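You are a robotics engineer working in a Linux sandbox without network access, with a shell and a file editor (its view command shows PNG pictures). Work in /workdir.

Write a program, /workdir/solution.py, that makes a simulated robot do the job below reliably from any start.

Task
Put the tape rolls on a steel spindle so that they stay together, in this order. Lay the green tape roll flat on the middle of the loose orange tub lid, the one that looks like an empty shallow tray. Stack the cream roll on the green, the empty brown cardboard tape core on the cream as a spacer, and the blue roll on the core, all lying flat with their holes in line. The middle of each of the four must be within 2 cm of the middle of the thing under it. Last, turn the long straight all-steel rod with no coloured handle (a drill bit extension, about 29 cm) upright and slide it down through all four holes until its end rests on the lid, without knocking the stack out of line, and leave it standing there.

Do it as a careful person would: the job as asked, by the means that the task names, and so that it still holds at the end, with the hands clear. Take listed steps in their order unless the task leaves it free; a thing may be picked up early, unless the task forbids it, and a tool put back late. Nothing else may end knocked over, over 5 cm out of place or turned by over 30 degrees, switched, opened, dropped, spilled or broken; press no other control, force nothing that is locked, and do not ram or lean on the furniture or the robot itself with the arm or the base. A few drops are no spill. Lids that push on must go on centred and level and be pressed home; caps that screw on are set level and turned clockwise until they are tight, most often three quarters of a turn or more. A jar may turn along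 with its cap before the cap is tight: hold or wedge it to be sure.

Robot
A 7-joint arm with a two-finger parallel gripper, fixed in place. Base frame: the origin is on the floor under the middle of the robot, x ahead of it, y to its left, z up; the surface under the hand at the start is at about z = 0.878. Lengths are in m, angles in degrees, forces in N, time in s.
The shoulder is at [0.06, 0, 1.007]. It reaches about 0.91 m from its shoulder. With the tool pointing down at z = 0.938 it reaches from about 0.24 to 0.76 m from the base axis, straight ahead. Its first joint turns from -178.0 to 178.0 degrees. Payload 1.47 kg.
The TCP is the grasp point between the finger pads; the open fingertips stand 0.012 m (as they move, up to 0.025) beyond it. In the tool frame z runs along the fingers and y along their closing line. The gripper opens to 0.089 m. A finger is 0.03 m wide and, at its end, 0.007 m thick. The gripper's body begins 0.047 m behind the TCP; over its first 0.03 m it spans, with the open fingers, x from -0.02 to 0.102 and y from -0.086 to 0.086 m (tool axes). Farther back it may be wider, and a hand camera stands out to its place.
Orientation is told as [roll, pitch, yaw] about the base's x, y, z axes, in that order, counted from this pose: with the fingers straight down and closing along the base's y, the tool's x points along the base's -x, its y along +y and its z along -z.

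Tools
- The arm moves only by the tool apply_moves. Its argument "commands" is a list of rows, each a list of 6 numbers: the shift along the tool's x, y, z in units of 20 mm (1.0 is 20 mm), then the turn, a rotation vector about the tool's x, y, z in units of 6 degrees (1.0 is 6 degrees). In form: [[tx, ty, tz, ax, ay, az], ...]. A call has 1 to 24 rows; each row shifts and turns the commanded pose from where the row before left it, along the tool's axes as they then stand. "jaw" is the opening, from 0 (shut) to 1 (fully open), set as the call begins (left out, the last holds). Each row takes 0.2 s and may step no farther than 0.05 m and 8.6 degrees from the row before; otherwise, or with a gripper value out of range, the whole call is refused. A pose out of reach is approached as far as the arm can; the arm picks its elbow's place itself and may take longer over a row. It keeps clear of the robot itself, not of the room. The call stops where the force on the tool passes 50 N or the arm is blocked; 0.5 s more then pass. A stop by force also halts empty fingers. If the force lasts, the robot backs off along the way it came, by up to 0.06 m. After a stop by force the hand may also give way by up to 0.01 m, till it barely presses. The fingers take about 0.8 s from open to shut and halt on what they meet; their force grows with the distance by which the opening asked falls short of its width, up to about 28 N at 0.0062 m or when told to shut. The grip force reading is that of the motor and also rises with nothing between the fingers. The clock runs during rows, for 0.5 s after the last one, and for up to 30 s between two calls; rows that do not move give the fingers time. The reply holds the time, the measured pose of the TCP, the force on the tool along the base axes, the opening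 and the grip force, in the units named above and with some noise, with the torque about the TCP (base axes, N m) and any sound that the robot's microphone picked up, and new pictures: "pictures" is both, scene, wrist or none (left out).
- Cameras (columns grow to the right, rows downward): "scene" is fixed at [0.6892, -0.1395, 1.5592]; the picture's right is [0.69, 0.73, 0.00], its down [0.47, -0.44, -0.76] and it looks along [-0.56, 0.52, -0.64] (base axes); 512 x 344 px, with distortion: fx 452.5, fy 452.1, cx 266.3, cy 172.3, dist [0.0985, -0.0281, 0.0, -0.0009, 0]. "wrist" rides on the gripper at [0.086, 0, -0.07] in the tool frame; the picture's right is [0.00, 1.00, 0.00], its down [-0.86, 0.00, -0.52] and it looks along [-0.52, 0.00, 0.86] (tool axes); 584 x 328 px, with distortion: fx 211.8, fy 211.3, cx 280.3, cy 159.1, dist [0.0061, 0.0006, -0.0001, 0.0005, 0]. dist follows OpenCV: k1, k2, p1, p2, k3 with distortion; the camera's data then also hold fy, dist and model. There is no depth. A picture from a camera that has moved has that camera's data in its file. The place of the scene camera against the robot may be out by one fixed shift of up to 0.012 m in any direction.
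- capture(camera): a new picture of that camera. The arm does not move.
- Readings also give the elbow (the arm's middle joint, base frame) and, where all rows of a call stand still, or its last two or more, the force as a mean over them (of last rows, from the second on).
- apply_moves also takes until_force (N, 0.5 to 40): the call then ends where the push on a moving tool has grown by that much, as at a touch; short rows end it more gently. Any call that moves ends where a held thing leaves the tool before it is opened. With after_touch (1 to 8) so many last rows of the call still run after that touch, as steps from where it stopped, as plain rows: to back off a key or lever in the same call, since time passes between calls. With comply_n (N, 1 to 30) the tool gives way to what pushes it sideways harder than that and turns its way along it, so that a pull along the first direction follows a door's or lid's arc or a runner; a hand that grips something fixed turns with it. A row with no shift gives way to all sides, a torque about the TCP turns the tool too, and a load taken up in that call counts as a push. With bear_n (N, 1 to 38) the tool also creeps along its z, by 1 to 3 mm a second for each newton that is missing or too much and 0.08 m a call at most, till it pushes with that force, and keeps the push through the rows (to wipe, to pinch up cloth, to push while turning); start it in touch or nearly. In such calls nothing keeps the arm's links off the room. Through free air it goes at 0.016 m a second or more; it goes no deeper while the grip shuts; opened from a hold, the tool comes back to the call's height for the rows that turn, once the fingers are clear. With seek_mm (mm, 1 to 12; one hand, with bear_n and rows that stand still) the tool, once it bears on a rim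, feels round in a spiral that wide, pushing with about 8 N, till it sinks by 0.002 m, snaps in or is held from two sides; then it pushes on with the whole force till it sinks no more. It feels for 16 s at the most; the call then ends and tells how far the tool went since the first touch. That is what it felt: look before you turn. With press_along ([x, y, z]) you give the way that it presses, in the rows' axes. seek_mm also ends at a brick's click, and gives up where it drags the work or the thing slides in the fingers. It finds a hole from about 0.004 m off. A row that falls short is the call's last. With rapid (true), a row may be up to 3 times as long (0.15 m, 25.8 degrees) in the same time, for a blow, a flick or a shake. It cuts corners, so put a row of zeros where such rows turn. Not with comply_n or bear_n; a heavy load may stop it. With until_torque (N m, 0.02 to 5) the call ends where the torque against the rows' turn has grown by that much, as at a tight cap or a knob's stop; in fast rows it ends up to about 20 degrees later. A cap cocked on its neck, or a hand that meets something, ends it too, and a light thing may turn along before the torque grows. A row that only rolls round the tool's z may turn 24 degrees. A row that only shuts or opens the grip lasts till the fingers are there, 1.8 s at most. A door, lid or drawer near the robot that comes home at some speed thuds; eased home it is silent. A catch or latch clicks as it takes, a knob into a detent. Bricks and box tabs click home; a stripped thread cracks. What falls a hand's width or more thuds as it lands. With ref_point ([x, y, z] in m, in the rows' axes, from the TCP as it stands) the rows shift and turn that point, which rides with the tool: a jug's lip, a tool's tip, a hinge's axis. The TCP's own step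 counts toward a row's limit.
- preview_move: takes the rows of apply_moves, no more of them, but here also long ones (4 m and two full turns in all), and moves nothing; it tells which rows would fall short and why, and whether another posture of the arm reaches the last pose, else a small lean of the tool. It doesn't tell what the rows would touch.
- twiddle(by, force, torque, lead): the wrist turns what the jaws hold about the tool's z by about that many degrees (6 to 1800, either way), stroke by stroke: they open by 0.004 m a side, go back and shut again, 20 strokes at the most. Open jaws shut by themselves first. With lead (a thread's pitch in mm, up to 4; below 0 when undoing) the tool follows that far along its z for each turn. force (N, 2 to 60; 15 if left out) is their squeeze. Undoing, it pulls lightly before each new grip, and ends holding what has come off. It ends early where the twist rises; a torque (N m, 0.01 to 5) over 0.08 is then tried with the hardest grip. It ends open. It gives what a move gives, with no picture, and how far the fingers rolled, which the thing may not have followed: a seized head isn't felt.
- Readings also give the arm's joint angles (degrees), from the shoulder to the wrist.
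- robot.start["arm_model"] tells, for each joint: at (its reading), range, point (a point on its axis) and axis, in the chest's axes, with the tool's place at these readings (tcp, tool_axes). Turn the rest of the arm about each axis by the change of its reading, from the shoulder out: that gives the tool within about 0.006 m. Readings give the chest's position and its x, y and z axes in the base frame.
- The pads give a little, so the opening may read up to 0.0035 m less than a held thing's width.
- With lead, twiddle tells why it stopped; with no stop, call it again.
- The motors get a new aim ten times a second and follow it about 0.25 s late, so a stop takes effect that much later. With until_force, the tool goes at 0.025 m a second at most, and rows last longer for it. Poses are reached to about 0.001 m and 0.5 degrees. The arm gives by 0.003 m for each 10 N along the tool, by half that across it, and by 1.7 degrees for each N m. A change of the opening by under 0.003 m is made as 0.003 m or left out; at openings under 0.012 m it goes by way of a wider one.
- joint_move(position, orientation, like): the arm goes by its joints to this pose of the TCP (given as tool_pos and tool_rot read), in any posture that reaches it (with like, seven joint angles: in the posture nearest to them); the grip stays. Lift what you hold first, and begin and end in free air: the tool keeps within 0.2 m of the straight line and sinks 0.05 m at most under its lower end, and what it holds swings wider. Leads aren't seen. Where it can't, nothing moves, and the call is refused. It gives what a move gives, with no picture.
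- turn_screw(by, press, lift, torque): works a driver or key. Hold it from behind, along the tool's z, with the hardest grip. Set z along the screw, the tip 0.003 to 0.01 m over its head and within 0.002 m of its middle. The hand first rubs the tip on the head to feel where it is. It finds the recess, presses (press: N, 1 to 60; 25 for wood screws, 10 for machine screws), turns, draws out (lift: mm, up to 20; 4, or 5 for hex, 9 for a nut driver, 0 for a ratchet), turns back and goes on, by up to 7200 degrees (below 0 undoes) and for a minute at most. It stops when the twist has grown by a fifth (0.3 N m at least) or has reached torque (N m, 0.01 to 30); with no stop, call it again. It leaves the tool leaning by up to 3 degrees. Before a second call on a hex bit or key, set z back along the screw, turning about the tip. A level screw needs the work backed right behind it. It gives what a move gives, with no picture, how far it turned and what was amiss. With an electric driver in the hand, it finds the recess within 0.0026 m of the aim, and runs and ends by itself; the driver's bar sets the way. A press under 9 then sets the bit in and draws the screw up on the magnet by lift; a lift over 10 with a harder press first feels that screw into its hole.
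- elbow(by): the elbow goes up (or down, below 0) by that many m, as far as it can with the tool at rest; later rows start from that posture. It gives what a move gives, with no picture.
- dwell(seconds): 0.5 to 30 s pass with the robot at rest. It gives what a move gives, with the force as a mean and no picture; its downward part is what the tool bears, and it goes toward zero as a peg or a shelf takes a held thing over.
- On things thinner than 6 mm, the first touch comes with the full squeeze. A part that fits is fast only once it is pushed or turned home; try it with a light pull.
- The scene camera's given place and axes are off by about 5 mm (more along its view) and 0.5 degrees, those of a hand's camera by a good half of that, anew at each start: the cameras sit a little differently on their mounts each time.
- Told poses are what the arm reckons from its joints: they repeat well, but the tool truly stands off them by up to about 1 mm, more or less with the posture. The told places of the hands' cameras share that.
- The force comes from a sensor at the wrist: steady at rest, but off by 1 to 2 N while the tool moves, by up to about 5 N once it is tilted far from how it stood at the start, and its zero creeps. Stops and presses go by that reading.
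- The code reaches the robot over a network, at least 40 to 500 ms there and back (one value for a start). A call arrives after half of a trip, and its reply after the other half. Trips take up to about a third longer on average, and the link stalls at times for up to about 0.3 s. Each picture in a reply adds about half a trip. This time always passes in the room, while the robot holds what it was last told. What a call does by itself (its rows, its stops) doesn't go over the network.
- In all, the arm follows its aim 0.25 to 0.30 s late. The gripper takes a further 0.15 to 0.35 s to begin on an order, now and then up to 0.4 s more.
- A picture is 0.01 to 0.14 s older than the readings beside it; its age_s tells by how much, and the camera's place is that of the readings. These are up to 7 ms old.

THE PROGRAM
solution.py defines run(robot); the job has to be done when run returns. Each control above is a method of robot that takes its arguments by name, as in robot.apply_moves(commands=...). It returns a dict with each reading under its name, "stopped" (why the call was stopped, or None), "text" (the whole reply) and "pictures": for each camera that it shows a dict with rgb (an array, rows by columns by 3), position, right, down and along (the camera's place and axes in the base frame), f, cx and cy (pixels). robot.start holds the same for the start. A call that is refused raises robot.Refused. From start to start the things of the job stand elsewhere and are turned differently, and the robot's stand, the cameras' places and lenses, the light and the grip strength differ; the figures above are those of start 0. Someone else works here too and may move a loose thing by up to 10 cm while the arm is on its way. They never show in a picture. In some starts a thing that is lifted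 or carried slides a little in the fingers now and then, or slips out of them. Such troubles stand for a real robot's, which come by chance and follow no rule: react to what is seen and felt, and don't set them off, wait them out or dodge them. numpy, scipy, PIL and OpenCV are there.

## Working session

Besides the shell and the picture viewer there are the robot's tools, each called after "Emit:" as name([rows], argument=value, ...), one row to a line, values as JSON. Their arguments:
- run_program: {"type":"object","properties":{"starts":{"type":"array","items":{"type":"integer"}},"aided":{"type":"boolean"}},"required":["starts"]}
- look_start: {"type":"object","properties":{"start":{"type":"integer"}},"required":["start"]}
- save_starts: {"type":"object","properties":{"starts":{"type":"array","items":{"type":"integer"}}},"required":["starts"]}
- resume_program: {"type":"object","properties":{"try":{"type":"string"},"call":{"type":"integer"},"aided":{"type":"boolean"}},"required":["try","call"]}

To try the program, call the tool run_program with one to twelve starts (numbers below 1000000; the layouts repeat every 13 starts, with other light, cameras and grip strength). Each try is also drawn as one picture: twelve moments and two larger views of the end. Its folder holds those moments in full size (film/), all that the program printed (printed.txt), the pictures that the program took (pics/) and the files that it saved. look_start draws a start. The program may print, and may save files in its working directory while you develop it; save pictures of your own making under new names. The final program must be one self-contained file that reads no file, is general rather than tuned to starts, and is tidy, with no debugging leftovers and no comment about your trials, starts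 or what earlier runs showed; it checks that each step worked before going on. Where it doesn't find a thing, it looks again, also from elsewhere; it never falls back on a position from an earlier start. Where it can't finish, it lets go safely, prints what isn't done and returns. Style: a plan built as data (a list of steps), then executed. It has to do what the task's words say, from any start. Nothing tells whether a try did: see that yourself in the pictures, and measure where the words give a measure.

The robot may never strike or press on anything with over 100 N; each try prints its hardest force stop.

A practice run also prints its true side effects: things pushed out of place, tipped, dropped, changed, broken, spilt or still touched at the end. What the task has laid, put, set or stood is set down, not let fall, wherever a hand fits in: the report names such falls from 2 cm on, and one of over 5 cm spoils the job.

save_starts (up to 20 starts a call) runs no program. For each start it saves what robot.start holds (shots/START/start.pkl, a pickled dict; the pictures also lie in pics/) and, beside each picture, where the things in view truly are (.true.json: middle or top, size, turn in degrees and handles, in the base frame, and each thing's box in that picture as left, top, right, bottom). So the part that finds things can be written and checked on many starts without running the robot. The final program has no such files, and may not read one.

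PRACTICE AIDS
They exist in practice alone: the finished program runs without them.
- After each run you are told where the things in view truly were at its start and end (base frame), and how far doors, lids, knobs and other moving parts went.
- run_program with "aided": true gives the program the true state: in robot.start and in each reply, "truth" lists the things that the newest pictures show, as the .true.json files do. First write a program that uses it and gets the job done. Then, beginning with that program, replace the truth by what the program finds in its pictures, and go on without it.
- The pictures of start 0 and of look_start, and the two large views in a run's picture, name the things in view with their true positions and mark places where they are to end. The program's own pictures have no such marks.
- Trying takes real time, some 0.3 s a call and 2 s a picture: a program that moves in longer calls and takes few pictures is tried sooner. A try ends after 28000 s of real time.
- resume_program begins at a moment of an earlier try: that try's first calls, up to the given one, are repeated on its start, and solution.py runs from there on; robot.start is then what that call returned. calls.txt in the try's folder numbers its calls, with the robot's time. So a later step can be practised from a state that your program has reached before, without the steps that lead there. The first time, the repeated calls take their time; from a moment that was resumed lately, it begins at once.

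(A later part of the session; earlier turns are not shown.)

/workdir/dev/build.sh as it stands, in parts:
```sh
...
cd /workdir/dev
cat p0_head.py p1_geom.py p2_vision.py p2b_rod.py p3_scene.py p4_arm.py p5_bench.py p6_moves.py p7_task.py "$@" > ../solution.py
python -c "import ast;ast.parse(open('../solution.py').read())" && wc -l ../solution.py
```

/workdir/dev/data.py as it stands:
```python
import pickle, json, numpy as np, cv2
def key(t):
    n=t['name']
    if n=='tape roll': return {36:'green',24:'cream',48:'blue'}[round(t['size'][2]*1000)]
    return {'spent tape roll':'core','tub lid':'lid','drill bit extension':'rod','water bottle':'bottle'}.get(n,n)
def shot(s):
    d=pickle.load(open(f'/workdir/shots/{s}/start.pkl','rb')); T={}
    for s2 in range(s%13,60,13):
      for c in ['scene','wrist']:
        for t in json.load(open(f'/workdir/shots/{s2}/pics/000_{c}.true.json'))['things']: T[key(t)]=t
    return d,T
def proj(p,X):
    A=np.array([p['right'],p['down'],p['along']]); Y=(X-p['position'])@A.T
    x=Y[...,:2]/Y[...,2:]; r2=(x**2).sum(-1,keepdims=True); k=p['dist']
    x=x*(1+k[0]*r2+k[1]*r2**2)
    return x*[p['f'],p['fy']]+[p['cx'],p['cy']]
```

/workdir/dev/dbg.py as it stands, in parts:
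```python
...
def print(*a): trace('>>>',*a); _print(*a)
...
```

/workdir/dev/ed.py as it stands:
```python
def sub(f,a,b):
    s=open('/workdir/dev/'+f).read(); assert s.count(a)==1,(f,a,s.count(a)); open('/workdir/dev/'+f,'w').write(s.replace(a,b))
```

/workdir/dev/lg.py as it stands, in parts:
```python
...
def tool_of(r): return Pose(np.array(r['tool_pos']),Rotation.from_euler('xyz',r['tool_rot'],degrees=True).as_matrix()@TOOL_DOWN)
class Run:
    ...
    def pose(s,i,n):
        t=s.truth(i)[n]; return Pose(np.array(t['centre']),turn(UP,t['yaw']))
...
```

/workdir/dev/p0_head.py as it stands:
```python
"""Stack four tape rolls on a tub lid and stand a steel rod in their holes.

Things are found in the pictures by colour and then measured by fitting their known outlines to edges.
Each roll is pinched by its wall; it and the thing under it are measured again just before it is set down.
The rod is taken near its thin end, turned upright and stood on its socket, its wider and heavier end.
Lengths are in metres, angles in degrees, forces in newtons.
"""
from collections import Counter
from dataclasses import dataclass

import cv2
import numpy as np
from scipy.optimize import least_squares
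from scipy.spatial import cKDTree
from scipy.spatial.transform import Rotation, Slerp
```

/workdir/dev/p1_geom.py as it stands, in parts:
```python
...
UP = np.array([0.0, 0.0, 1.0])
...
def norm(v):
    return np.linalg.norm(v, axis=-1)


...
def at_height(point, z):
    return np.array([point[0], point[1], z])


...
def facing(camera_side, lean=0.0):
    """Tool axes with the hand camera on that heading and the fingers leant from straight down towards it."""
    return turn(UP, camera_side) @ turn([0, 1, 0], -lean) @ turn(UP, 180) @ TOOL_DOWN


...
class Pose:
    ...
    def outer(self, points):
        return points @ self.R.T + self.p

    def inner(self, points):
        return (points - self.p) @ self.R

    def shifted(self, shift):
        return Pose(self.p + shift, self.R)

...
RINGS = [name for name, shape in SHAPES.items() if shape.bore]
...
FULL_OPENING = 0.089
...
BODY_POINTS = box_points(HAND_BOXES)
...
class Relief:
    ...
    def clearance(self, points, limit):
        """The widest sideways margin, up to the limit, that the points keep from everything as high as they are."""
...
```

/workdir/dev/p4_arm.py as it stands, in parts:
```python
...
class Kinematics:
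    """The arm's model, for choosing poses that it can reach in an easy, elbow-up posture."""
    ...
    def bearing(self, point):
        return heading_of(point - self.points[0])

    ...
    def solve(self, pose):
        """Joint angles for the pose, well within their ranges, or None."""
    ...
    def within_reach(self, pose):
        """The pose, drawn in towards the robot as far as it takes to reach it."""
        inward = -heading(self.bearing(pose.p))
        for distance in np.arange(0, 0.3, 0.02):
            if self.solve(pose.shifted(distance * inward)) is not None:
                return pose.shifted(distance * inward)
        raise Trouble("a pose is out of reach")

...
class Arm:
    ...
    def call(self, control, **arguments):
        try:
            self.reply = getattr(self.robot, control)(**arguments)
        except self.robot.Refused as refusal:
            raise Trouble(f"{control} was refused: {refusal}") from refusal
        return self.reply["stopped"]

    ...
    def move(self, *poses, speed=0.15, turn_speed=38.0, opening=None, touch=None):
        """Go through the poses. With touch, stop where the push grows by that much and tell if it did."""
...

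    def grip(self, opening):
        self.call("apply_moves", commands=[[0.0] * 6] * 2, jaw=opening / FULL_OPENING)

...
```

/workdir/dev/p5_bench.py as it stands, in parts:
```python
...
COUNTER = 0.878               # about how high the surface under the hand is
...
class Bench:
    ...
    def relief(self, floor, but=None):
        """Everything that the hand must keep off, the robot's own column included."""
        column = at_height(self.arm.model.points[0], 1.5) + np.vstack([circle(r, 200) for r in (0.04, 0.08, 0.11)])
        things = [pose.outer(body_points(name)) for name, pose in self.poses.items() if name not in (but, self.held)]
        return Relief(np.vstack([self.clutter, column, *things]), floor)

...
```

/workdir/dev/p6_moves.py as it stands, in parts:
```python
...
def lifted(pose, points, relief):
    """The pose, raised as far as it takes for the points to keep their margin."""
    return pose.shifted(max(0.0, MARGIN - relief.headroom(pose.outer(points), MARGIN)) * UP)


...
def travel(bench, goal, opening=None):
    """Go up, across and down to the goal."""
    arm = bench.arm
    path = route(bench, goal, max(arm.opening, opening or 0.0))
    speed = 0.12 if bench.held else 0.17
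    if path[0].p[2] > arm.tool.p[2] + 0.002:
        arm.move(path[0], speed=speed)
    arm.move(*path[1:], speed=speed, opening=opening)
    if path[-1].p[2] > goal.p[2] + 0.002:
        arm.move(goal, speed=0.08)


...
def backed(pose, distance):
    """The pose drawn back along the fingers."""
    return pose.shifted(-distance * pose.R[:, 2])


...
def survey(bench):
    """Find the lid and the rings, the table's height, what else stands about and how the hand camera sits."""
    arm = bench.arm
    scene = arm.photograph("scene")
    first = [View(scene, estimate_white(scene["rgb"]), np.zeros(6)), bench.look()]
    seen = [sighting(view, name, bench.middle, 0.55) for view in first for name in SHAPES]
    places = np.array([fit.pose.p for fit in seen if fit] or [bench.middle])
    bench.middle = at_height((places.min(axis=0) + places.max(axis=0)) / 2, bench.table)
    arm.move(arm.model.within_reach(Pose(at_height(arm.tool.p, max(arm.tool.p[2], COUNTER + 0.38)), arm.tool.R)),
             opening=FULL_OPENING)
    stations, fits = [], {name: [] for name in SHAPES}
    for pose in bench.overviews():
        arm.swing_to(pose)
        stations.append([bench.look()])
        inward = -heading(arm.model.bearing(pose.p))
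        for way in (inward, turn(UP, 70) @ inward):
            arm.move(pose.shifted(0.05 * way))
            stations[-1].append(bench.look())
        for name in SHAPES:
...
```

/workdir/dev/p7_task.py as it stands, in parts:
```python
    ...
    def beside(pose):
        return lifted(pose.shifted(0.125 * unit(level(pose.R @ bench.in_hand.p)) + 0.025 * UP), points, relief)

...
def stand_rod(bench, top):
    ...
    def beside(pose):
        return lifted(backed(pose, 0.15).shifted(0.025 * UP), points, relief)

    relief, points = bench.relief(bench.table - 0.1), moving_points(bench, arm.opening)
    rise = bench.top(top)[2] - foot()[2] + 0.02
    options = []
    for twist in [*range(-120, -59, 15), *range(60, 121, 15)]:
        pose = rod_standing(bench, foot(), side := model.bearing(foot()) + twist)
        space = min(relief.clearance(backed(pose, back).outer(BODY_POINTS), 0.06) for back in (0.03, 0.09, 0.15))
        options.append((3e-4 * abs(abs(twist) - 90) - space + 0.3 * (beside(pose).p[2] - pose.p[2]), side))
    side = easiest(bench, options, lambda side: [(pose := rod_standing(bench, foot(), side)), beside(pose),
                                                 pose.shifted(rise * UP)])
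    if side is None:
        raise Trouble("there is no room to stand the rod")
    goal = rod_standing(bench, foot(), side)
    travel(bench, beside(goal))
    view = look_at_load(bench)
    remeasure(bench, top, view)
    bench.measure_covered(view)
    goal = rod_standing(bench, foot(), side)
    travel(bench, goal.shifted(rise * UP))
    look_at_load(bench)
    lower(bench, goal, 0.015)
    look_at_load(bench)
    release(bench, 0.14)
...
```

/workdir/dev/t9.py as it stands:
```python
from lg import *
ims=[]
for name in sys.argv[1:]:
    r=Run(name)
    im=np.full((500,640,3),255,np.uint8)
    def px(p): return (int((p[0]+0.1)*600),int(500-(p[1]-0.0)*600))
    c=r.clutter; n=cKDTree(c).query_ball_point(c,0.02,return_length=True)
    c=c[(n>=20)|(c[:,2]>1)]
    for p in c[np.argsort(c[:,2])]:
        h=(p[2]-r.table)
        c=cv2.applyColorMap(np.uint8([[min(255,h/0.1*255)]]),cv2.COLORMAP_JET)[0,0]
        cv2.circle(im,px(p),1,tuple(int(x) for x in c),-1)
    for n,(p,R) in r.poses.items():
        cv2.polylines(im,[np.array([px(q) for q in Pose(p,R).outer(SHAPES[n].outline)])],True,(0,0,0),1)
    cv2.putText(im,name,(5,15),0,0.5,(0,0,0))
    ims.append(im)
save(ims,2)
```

```bash
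cd /workdir/dev; for r in 008_start1 008_start2 009_start3 008_start4 009_start5 009_start6 009_start7 009_start8; do echo $r; grep -e '^#[0-9]* stand_rod/travel' -e 'stand_rod/release ' -e inspect_stack ../runs/$r/trace.txt | sed -E 's/F \[[^]]*\] w [0-9.]* [0-9.]*//' | cut -c1-150 | tail -6; done; cat > t10.py <<'E'
from lg import *
r=Run('009_start8'); st=r.L[0][2]
K=Kinematics(st); print(K.limits.T); print(K.points*1000)
for foot in ([0.191,0.272],[0.233,0.29],[0.304,0.219],[0.339,0.325],[0.304,0.361]):
  foot=np.array([*foot,1.099]); print(foot*1000, K.bearing(foot))
  for tw in (-135,-120,-105,-90,-75,-60,-45,-30,30,45,60,75,90,105,120,135):
    R=facing(K.bearing(foot)+tw,90); p=Pose(foot-0.019*R[:,2],R)
    print('  ',tw,*[None if (q:=K.solve(x)) is None else np.round(q).astype(int) for x in (p,p.shifted(0.175*UP),backed(p,0.15).shifted(0.025*UP))])
  if foot[0]>0.3: break
E
python t10.py
```

```text
008_start1
#117 stand_rod/travel 226.2 [0.365, 0.4374, 0.9451] [-0.1, 0.0, -47.0]  q [63, 13, -9, 104, 2, 63, -80]  
#118 stand_rod/travel 230.2 [0.3911, 0.1939, 1.126] [61.3, 89.7, 12.1]  q [28, 15, -37, 107, 67, 134, -133]  
#120 stand_rod/travel 235.3 [0.2922, 0.3064, 1.276] [-169.5, 89.8, 141.4]  q [38, -12, -23, 115, 79, 113, -105]  
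#127 stand_rod/release 253.9 [0.3847, 0.2006, 1.098] [16.8, 89.7, -32.2]  q [24, 15, -29, 110, 65, 130, -136]  
#128 stand_rod/inspect_stack/go_and_look/travel 255.8 [0.4245, 0.2242, 1.1171] [0.0, 62.2, -32.7]  q [27, 22, -26, 80, 50, 130, -134]  
#129 stand_rod/inspect_stack/go_and_look/look 256.8 [0.4251, 0.2235, 1.117] [0.0, 62.2, -32.8]  q [27, 22, -26, 80, 50, 130, -134]  
008_start2
#117 stand_rod/travel 218.5 [0.4364, 0.4339, 0.9444] [-0.1, 0.1, -37.6]  q [66, 22, -20, 93, 8, 66, -99]  
#118 stand_rod/travel 222.3 [0.4329, 0.1683, 1.1274] [23.7, 89.8, -17.8]  q [15, 28, -25, 88, 67, 144, -132]  
#120 stand_rod/travel 227.3 [0.3214, 0.2664, 1.2734] [-157.1, 90.0, 161.7]  q [24, 0, -17, 104, 78, 130, -108]  
#127 stand_rod/release 244.4 [0.4274, 0.1741, 1.1009] [-164.0, 90.0, 154.7]  q [11, 28, -18, 91, 63, 140, -135]  
#128 stand_rod/inspect_stack/go_and_look/travel 246.9 [0.4412, 0.1571, 1.1152] [-0.3, 62.1, -41.3]  q [15, 19, -21, 83, 47, 128, -134]  
#129 stand_rod/inspect_stack/go_and_look/look 248.6 [0.4413, 0.157, 1.1162] [-0.3, 62.1, -41.3]  q [15, 19, -21, 83, 47, 129, -134]  
009_start3
#116 stand_rod/travel 198.9 [0.4328, 0.3289, 1.1838] [-1.1, 65.2, -93.8]  q [115, -68, -62, 127, -28, 36, -29]  
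#117 stand_rod/travel 201.2 [0.447, 0.2702, 1.115] [104.2, 90.0, 70.0]  q [147, -98, -69, 83, -8, 98, -70]  
#119 stand_rod/travel 205.7 [0.3225, 0.3542, 1.2644] [172.9, 90.0, 138.9]  q [151, -87, -60, 100, 0, 74, -60]  
#126 stand_rod/release 223.0 [0.4398, 0.2767, 1.0863] [159.5, 89.8, 125.9]  q [145, -95, -76, 86, -4, 96, -76]  
#127 stand_rod/inspect_stack/go_and_look/travel 224.6 [0.4572, 0.2561, 1.1157] [-0.4, 61.8, -34.6]  q [148, -77, -73, 74, -16, 108, -76]  
#128 stand_rod/inspect_stack/go_and_look/look 225.3 [0.4567, 0.2562, 1.1159] [-0.3, 61.9, -34.5]  q [148, -77, -73, 74, -16, 108, -76]  
008_start4
#118 stand_rod/travel 233.2 [0.4316, 0.4461, 0.9673] [-0.1, 0.1, -37.1]  q [31, 23, 23, 89, -9, 70, -87]  
#119 stand_rod/travel 237.0 [0.47, 0.2197, 1.1167] [71.4, 89.7, 31.1]  q [-14, 36, 23, 79, 58, 126, -118]  
#121 stand_rod/travel 242.1 [0.3589, 0.3158, 1.2654] [161.5, 89.8, 121.3]  q [-14, 11, 30, 94, 77, 122, -105]  
#128 stand_rod/release 261.4 [0.4658, 0.2249, 1.0868] [-100.8, 89.7, -141.0]  q [-15, 38, 24, 82, 55, 123, -121]  
#129 stand_rod/inspect_stack/go_and_look/travel 263.2 [0.4793, 0.2042, 1.1174] [0.5, 61.9, -40.3]  q [-12, 28, 22, 73, 41, 119, -120]  
#130 stand_rod/inspect_stack/go_and_look/look 264.2 [0.4793, 0.2042, 1.1175] [0.5, 61.9, -40.3]  q [-12, 28, 22, 73, 41, 119, -120]  
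009_start5
#122 stand_rod/travel 223.0 [0.4622, 0.2721, 1.1913] [-0.5, 64.9, -99.7]  q [104, -65, -59, 128, -21, 36, -34]  
#123 stand_rod/travel 225.5 [0.4724, 0.2087, 1.1252] [-78.6, 90.0, -120.3]  q [138, -95, -70, 85, -4, 98, -71]  
#125 stand_rod/travel 230.2 [0.3618, 0.3086, 1.274] [-165.5, 89.8, 152.7]  q [141, -84, -60, 101, 4, 74, -61]  
#132 stand_rod/release 247.9 [0.4667, 0.2156, 1.1008] [171.7, 89.9, 130.3]  q [136, -95, -74, 88, -4, 96, -75]  
#133 stand_rod/inspect_stack/go_and_look/travel 249.7 [0.481, 0.2043, 1.1164] [0.2, 61.8, -40.9]  q [140, -77, -72, 76, -16, 108, -76]  
#134 stand_rod/inspect_stack/go_and_look/look 250.6 [0.4804, 0.2043, 1.1166] [0.1, 61.9, -40.9]  q [140, -77, -72, 76, -16, 108, -76]  
009_start6
#116 stand_rod/travel 201.1 [0.4222, 0.2399, 1.1915] [0.0, 65.4, -98.4]  q [92, -66, -53, 135, -11, 38, -40]  
#117 stand_rod/travel 203.5 [0.4332, 0.178, 1.1243] [98.9, 89.9, 58.3]  q [128, -94, -73, 96, 0, 97, -73]  
#119 stand_rod/travel 208.1 [0.3212, 0.2717, 1.2748] [115.4, 89.6, 75.3]  q [131, -83, -60, 110, 11, 74, -64]  
#126 stand_rod/release 225.4 [0.4289, 0.1821, 1.0988] [-102.6, 89.8, -142.7]  q [126, -92, -78, 98, 1, 96, -77]  
#127 stand_rod/inspect_stack/go_and_look/travel 227.0 [0.4453, 0.1683, 1.1151] [0.5, 62.0, -39.8]  q [129, -76, -72, 87, -11, 106, -78]  
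#128 stand_rod/inspect_stack/go_and_look/look 227.8 [0.4451, 0.1683, 1.1149] [0.4, 62.0, -39.8]  q [129, -76, -72, 87, -11, 106, -78]  
009_start7
#135 stand_rod/travel 241.1 [0.4173, 0.1499, 1.1813] [-1.6, 67.2, -101.9]  q [96, -97, -51, 136, -40, 58, -22]  
#136 stand_rod/travel 243.4 [0.4232, 0.0849, 1.1146] [-169.7, 89.6, 140.5]  q [111, -100, -71, 103, -2, 98, -69]  
#138 stand_rod/travel 248.1 [0.327, 0.2009, 1.2634] [-118.5, 90.0, -168.2]  q [116, -89, -57, 119, 10, 73, -60]  
#145 stand_rod/release 265.9 [0.4178, 0.0935, 1.0901] [-149.9, 89.9, 160.4]  q [108, -95, -78, 106, 1, 97, -76]  
#146 stand_rod/inspect_stack/go_and_look/travel 267.6 [0.4285, 0.0783, 1.1158] [-0.1, 61.8, -48.9]  q [112, -78, -69, 95, -10, 107, -76]  
#147 stand_rod/inspect_stack/go_and_look/look 268.5 [0.4285, 0.0784, 1.1157] [-0.2, 61.9, -48.9]  q [112, -78, -69, 95, -10, 107, -76]  
009_start8
#115 stand_rod/travel 237.4 [0.1131, 0.3305, 1.2362] [-0.5, 64.8, 152.6]  q [102, 1, 12, 90, -53, 134, 119]  
#116 stand_rod/travel 240.4 [0.0533, 0.3248, 1.1802] [-11.0, 79.5, 151.3]  q [54, 17, 83, 102, -61, 148, 139]  
#117 stand_rod/travel 242.1 [0.0291, 0.3059, 1.1249] [47.4, 89.7, -144.5]  q [64, 26, 80, 112, -58, 153, 152]  
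#119 stand_rod/travel 247.3 [0.1747, 0.2763, 1.2725] [-101.8, 90.0, 66.8]  q [6, 37, 135, 125, -98, 160, 108]  
#126 stand_rod/release 266.3 [0.0365, 0.3056, 1.0982] [-125.8, 90.0, 42.2]  q [65, 25, 76, 115, -56, 149, 155]  
#127 stand_rod/inspect_stack/go_and_look/travel 268.1 [0.0568, 0.2986, 1.1922] [4.6, 87.7, -176.7]  q [39, 32, 115, 119, -74, 160, 137] stopped in row
[[-175. -116. -175.   -3. -175.  -95. -175.]
 [ 175.  118.  175.  181.  175.  178.  175.]]
[[  59.9   -0.1 1007. ]
 [  59.9   -0.1 1007. ]
 [  41.   -71.3 1290.6]
 [  53.2  -22.  1303.8]
 [ 130.1  289.  1447.8]
 [ 130.1  289.  1447.8]
 [ 148.3  362.7 1350.7]]
[ 191.  272. 1099.] 64.27584147670099
   -135 [ 90  25   0  93 -38 147 147] [ 93  20   0  76 -69 162 112] None
   -120 [ 97  17   0 104 -45 139 143] [100  11   0  89 -70 154 112] [105  47   0  56 -57 157 125]
   -105 [104   9   0 116 -51 132 140] [107   1   0 101 -72 145 112] [114  32   0  79 -53 147 132]
   -90 [111  -1   0 128 -57 125 138] [113 -10   0 113 -75 137 110] [123  19   0  98 -52 140 135]
   -75 [118 -13   0 141 -64 119 135] [120 -22   0 125 -79 129 107] [134   6   0 116 -54 134 137]
   -60 [124 -27   0 154 -71 113 131] [126 -36   0 137 -84 121 102] [146  -8   0 132 -55 131 137]
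   -45 [129 -46   0 167 -80 107 122] [130 -52   0 147 -88 111  94] [161 -24   0 147 -56 132 135]
   -30 None [128 -70   0 155 -90  93  84] None
   30 None [  1 -70   0 155  90  93 -84] [ -54  -43    0  159   54  140 -133]
   45 [   0  -46    0  167   80  107 -122] [ -1 -52   0 147  88 111 -94] [ -32  -24    0  147   56  131 -135]
   60 [   5  -27    0  154   71  113 -131] [   3  -36    0  137   84  121 -102] [ -17   -8    0  132   55  131 -137]
   75 [  11  -13    0  141   64  119 -135] [   9  -22    0  125   79  129 -107] [  -5    6    0  116   54  134 -137]
   90 [  18   -1    0  129   57  125 -138] [  15  -10    0  113   75  137 -110] [   5   19    0   99   52  140 -135]
   105 [  25    9    0  116   51  132 -140] [  22    1    0  101   72  145 -112] [  15   32    0   79   53  147 -132]
   120 [  32   17    0  104   45  139 -143] [  29   11    0   89   70  154 -112] [  24   47    0   56   57  157 -125]
   135 [  39   25    0   93   38  147 -147] [  36   20    0   76   69  162 -112] None
[ 233.  290. 1099.] 59.176904140800644
   -135 [ 83  31   0  83 -43 148 142] [ 86  28   0  66 -77 161 104] None
   -120 [ 90  23   0  97 -49 140 139] [ 92  17   0  81 -74 152 108] [ 98  58   0  40 -71 158 111]
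   -105 [ 96  13   0 110 -55 131 137] [ 98   6   0  95 -74 143 109] [106  37   0  72 -58 147 127]
   -90 [102   3   0 124 -61 123 136] [104  -5   0 109 -77 133 109] [115  23   0  94 -57 138 132]
   -75 [108  -8   0 137 -68 115 134] [109 -18   0 122 -81 124 107] [125   8   0 113 -58 131 134]
   -60 [112 -23   0 151 -76 108 130] [113 -32   0 134 -85 113 103] [135  -7   0 131 -60 127 134]
   -45 [113 -41   0 164 -85  97 123] [114 -48   0 144 -89  99  96] [148 -25   0 148 -62 126 132]
   -30 None [103 -65   0 152 -89  74  88] None
   30 None [ 15 -65   0 152  89  74 -88] [ -50  -47    0  163   64  133 -126]
   45 [   5  -41    0  164   85   97 -123] [  5 -48   0 144  89  99 -96] [ -30  -25    0  148   62  126 -132]
   60 [   7  -23    0  151   76  108 -130] [   5  -32    0  134   85  113 -103] [ -17   -7    0  131   60  127 -134]
   75 [  11   -8    0  137   68  115 -134] [   9  -18    0  122   80  124 -107] [  -6    8    0  113   58  131 -134]
   90 [  16    3    0  124   61  123 -136] [  14   -5    0  109   77  133 -109] [   3   23    0   94   57  138 -132]
   105 [  22   13    0  110   55  131 -137] [  20    6    0   95   74  143 -109] [  12   37    0   72   58  147 -127]
   120 [  28   23    0   97   49  140 -139] [  26   17    0   81   74  152 -108] [  20   58    0   40   71  158 -111]
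   135 [  35   31    0   83   42  148 -142] [  32   28    0   67   77  161 -104] None
[ 304.  219. 1099.] 41.912168576518546
   -135 [ 66  29   0  86 -41 148 143] [ 69  26   0  69 -75 162 106] None
   -120 [ 73  21   0  99 -48 139 140] [ 76  16   0  83 -73 152 109] [ 82  54   0  45 -66 158 115]
   -105 [ 80  12   0 112 -54 131 138] [ 82   5   0  97 -74 143 110] [ 90  36   0  74 -57 147 128]
   -90 [ 86   2   0 125 -60 124 136] [ 88  -7   0 110 -76 134 109] [ 99  21   0  95 -55 138 133]
   -75 [ 92 -10   0 138 -67 116 134] [ 93 -19   0 123 -80 125 107] [108   7   0 114 -57 132 135]
   -60 [ 96 -24   0 152 -75 109 130] [ 98 -33   0 135 -85 115 102] [119  -8   0 131 -59 128 135]
   -45 [ 98 -42   0 165 -84 100 123] [ 99 -49   0 145 -89 102  96] [133 -25   0 147 -61 127 133]
   -30 None [ 90 -66   0 153 -89  78  87] [154 -46   0 162 -61 135 128]
   30 None [ -6 -66   0 153  89  78 -87] [ -70  -46    0  162   61  135 -128]
   45 [ -14  -42    0  165   84  100 -123] [-15 -49   0 145  89 102 -96] [ -49  -25    0  147   61  127 -133]
   60 [ -12  -24    0  152   75  109 -130] [ -14  -33    0  135   85  115 -102] [ -36   -8    0  131   59  128 -135]
   75 [  -8  -10    0  138   67  116 -134] [ -10  -19    0  123   80  125 -107] [ -25    7    0  114   57  132 -135]
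   90 [  -2    2    0  125   60  124 -136] [  -4   -7    0  110   76  134 -109] [ -15   21    0   95   55  138 -133]
   105 [   4   12    0  112   54  131 -138] [   2    5    0   97   74  143 -110] [  -6   36    0   74   57  147 -128]
   120 [  11   21    0   99   48  139 -140] [   8   16    0   83   73  152 -109] [   2   54    0   45   66  158 -116]
   135 [  17   29    0   86   41  148 -144] [  15   26    0   69   75  162 -106] None
```

```bash
cd /workdir/dev; python t9.py 009_start8 009_start7 009_start6 009_start5; cp ../v/a.png ../v/b.png
```

```text
(no output)
```

View /workdir/v/b.png

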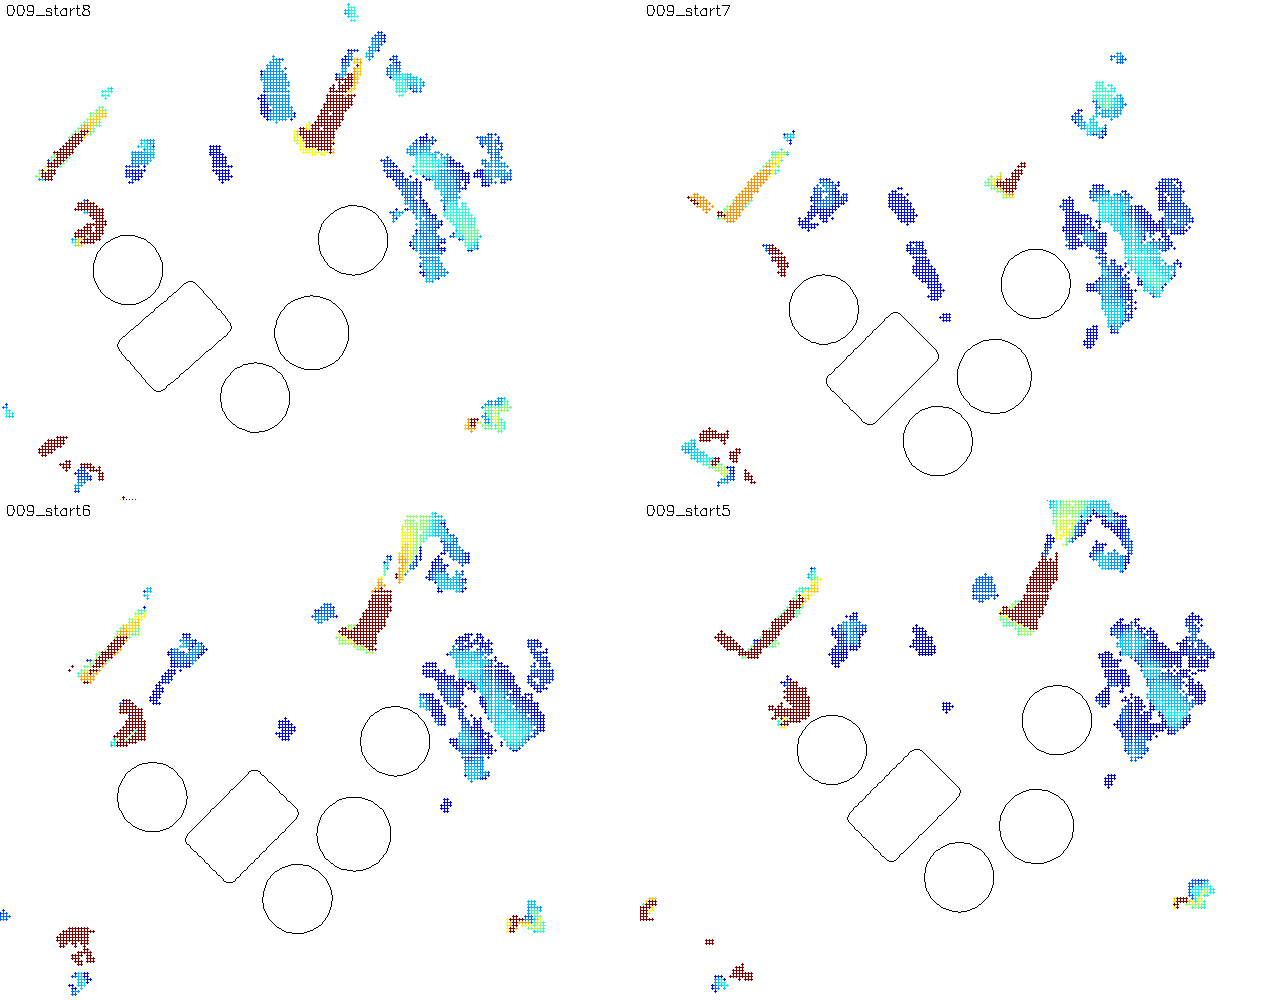

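View /workdir/runs/009_start8/film.png

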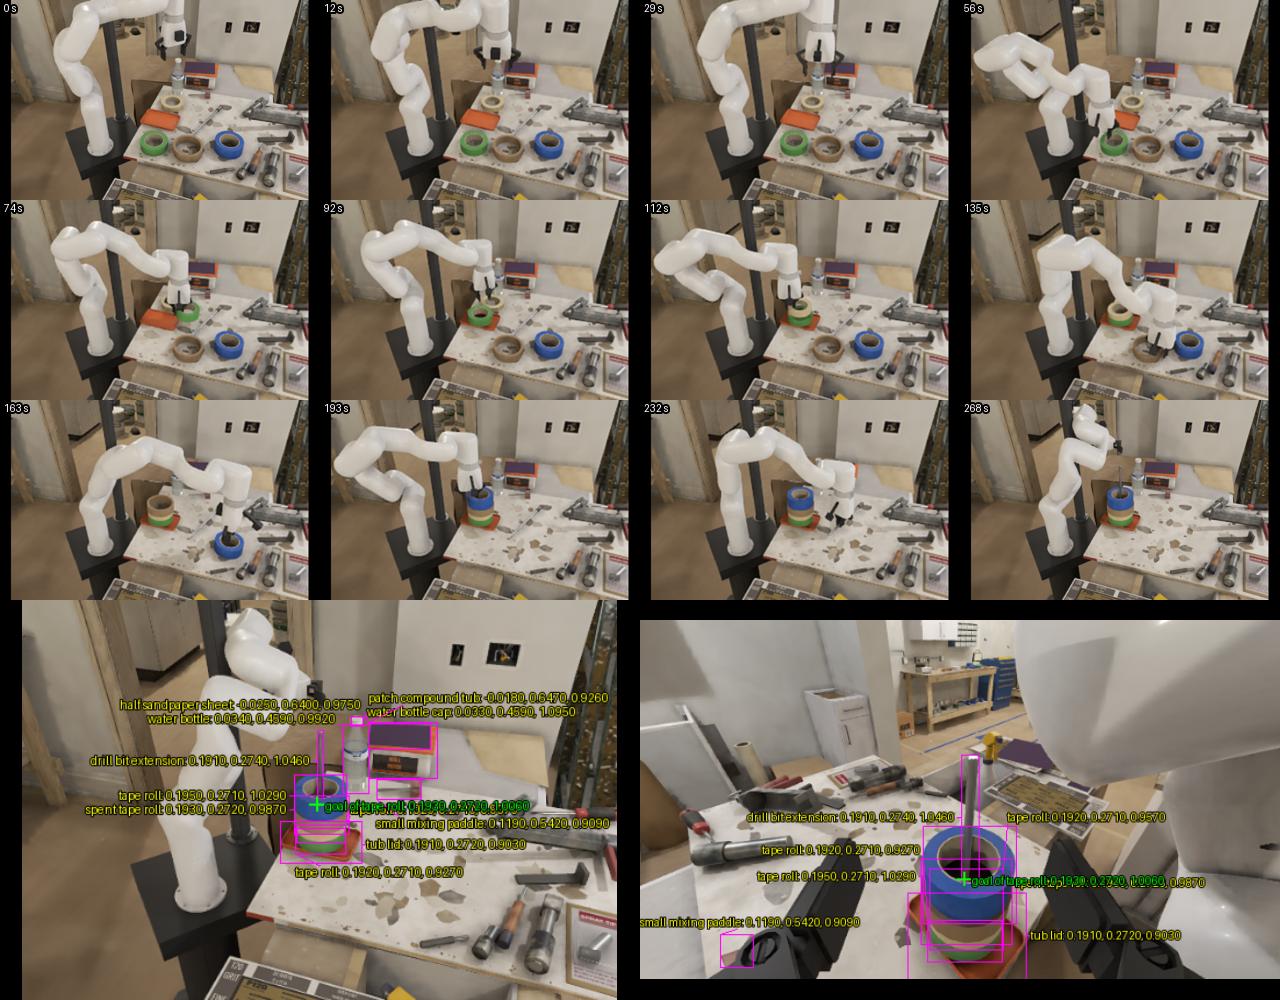

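```bash
cd /workdir/dev; cat > t11.py <<'E'
from lg import *
for d in sorted(glob.glob('/workdir/runs/'+sys.argv[1])):
    L=pickle.load(open(d+'/log.pkl','rb'))
    E=np.array([r['elbow'] for t,k,r in L]); i=E[:,2].argmin()
    ring=[j for j,(t,k,r) in enumerate(L) if 'rod' not in t and 'inspect' not in t]; j=ring[E[ring,2].argmin()]
    print(d[-10:],'low elbow',E[i]*1000,L[i][0][-30:],'| rings',E[j]*1000,L[j][0][-30:])
    T={}; out=[]; last=None
    for t,k,r in L:
        for x in r.get('truth') or []: T[key(x)]=x
        if r['grasp_force']>15 and T:
            tool=tool_of(r); n=min([n for n in T if n in RINGS+['rod']],key=lambda n:np.linalg.norm(np.array(T[n]['centre'])-tool.p)) if 'rod' not in t else 'rod'
            p=tool.inner(np.array(T[n]['centre']))*1000
            if last is None or last[0]!=n or np.linalg.norm(p-last[1])>2.5: out.append('%s%s'%(n,np.round(p).astype(int))); last=(n,p)
    print('    ',' '.join(out))
E
python t11.py '00[89]_*'
```

```text
008_start1 low elbow [ 179.   149.9 1235. ] stack_ring/pick_ring/take | rings [ 179.   149.9 1235. ] stack_ring/pick_ring/take
     green[ -1 -44  14] cream[  0 -45  20] core[  0 -55  13] blue[  0 -44  18] rod[-52   1  20]
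008_start2 low elbow [ 247.9  185.  1144. ] stack_ring/pick_ring/travel | rings [ 247.9  185.  1144. ] stack_ring/pick_ring/travel
     green[  1 -44  14] cream[  0 -45  20] core[  1 -55  14] blue[ -1 -45  19] rod[-54   1  20]
008_start3 low elbow [ 182.   240.2 1134.1] tand_rod/put_rod_aside/release | rings [ 234.2  180.9 1168. ] stack_ring/pick_ring/travel
     green[  0 -45  14] cream[  0 -45  19] core[  1 -55  14] blue[  0 -45  19] blue[  0 -45  23] rod[-30   0  20] rod[-61   1  21]
008_start4 low elbow [ 251.  173. 1155.] stack_ring/pick_ring/look | rings [ 251.  173. 1155.] stack_ring/pick_ring/look
     green[  0 -44  14] cream[  0 -45  20] core[ -1 -54  14] blue[-2 44 18] rod[-41   0  20]
009_start3 low elbow [ 321. -140.  979.] stand_rod/lower | rings [ 230.9  183.1 1166.9] stack_ring/pick_ring/look
     green[  0 -44  14] cream[  0 -44  19] core[  1 -55  13] blue[  0 -45  18] rod[-41   1  20]
009_start5 low elbow [ 296.2 -180.   982.9] stand_rod/release/grip | rings [ 248.9  167.2 1164. ] stack_ring/pick_ring/travel
     green[-1 44 13] green[ 0 44 16] cream[  0 -45  18] core[  0 -55  13] blue[  0 -45  17] blue[  0 -45  20] rod[-53   0  20] rod[-55   0  21]
009_start6 low elbow [ 279.  -201.9 1003.1] stand_rod/travel | rings [ 195.1  139.1 1232.9] stack_ring/pick_ring/take
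     green[  1 -45  13] cream[  1 -44  20] core[  1 -54  14] blue[ 0 44 17] rod[-52   0  20]
009_start7 low elbow [ 213.1 -253.   972.9] stand_rod/travel | rings [ 181.9  127.  1247.1] stack_ring/pick_ring/take
     green[  0 -45  12] cream[  1 -45  18] core[  2 -54  12] blue[  0 -45  16] rod[-44   0  19]
009_start8 low elbow [ 182.   131.2 1245. ] stack_ring/pick_ring/take | rings [ 182.   131.2 1245. ] stack_ring/pick_ring/take
     green[  1 -45  13] cream[  1 -45  18] core[ 1 55 12] blue[  1 -44  16] rod[-52  -1  18]
009_start9 low elbow [ 128.9 -153.9 1251.8]  | rings [ 128.9 -153.9 1251.8] 
     
```

```bash
cd /workdir/dev; python - <<'E'
from ed import sub
sub('p0_head.py','from collections import Counter\n','from collections import Counter\nfrom contextlib import suppress\n')
sub('p6_moves.py','''    arm.move(arm.model.within_reach(Pose(at_height(arm.tool.p, max(arm.tool.p[2], COUNTER + 0.38)), arm.tool.R)),
             opening=FULL_OPENING)
''','''    with suppress(Trouble):
        arm.move(arm.tool.shifted(max(0.0, COUNTER + 0.38 - arm.tool.p[2]) * UP), opening=FULL_OPENING)
''')
sub('p6_moves.py','''    if path[-1].p[2] > goal.p[2] + 0.002:
        arm.move(goal, speed=0.08)
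''','''    arm.keep_elbow_up()
    if path[-1].p[2] > goal.p[2] + 0.002:
        arm.move(goal, speed=0.08)
''')
sub('p4_arm.py','''    def grip(self, opening):''','''    def keep_elbow_up(self):
        if self.reply["elbow"][2] < self.model.points[0, 2] + 0.1:
            self.call("elbow", by=0.2)

    def grip(self, opening):''')
sub('p7_task.py','''        space = min(relief.clearance(backed(pose, back).outer(BODY_POINTS), 0.06) for back in (0.03, 0.09, 0.15))
        options.append((3e-4 * abs(abs(twist) - 90) - space + 0.3 * (beside(pose).p[2] - pose.p[2]), side))
''','''        space = relief.clearance(backed(pose, 0.15).outer(BODY_POINTS), 0.06)
        round_the_back = abs(model.bearing(backed(pose, 0.3).p))
        options.append((8e-4 * abs(abs(twist) - 90) + 3e-4 * round_the_back - space, side))
''')
sub('p7_task.py','''    travel(bench, beside(goal))
''','''    if arm.tool.R[2, 2] < -0.9:
        travel(bench, lifted(Pose(beside(goal).p, facing(side)), points, relief))
    travel(bench, beside(goal))
''')
E
./build.sh dbg.py
```

```text
1649 ../solution.py
```

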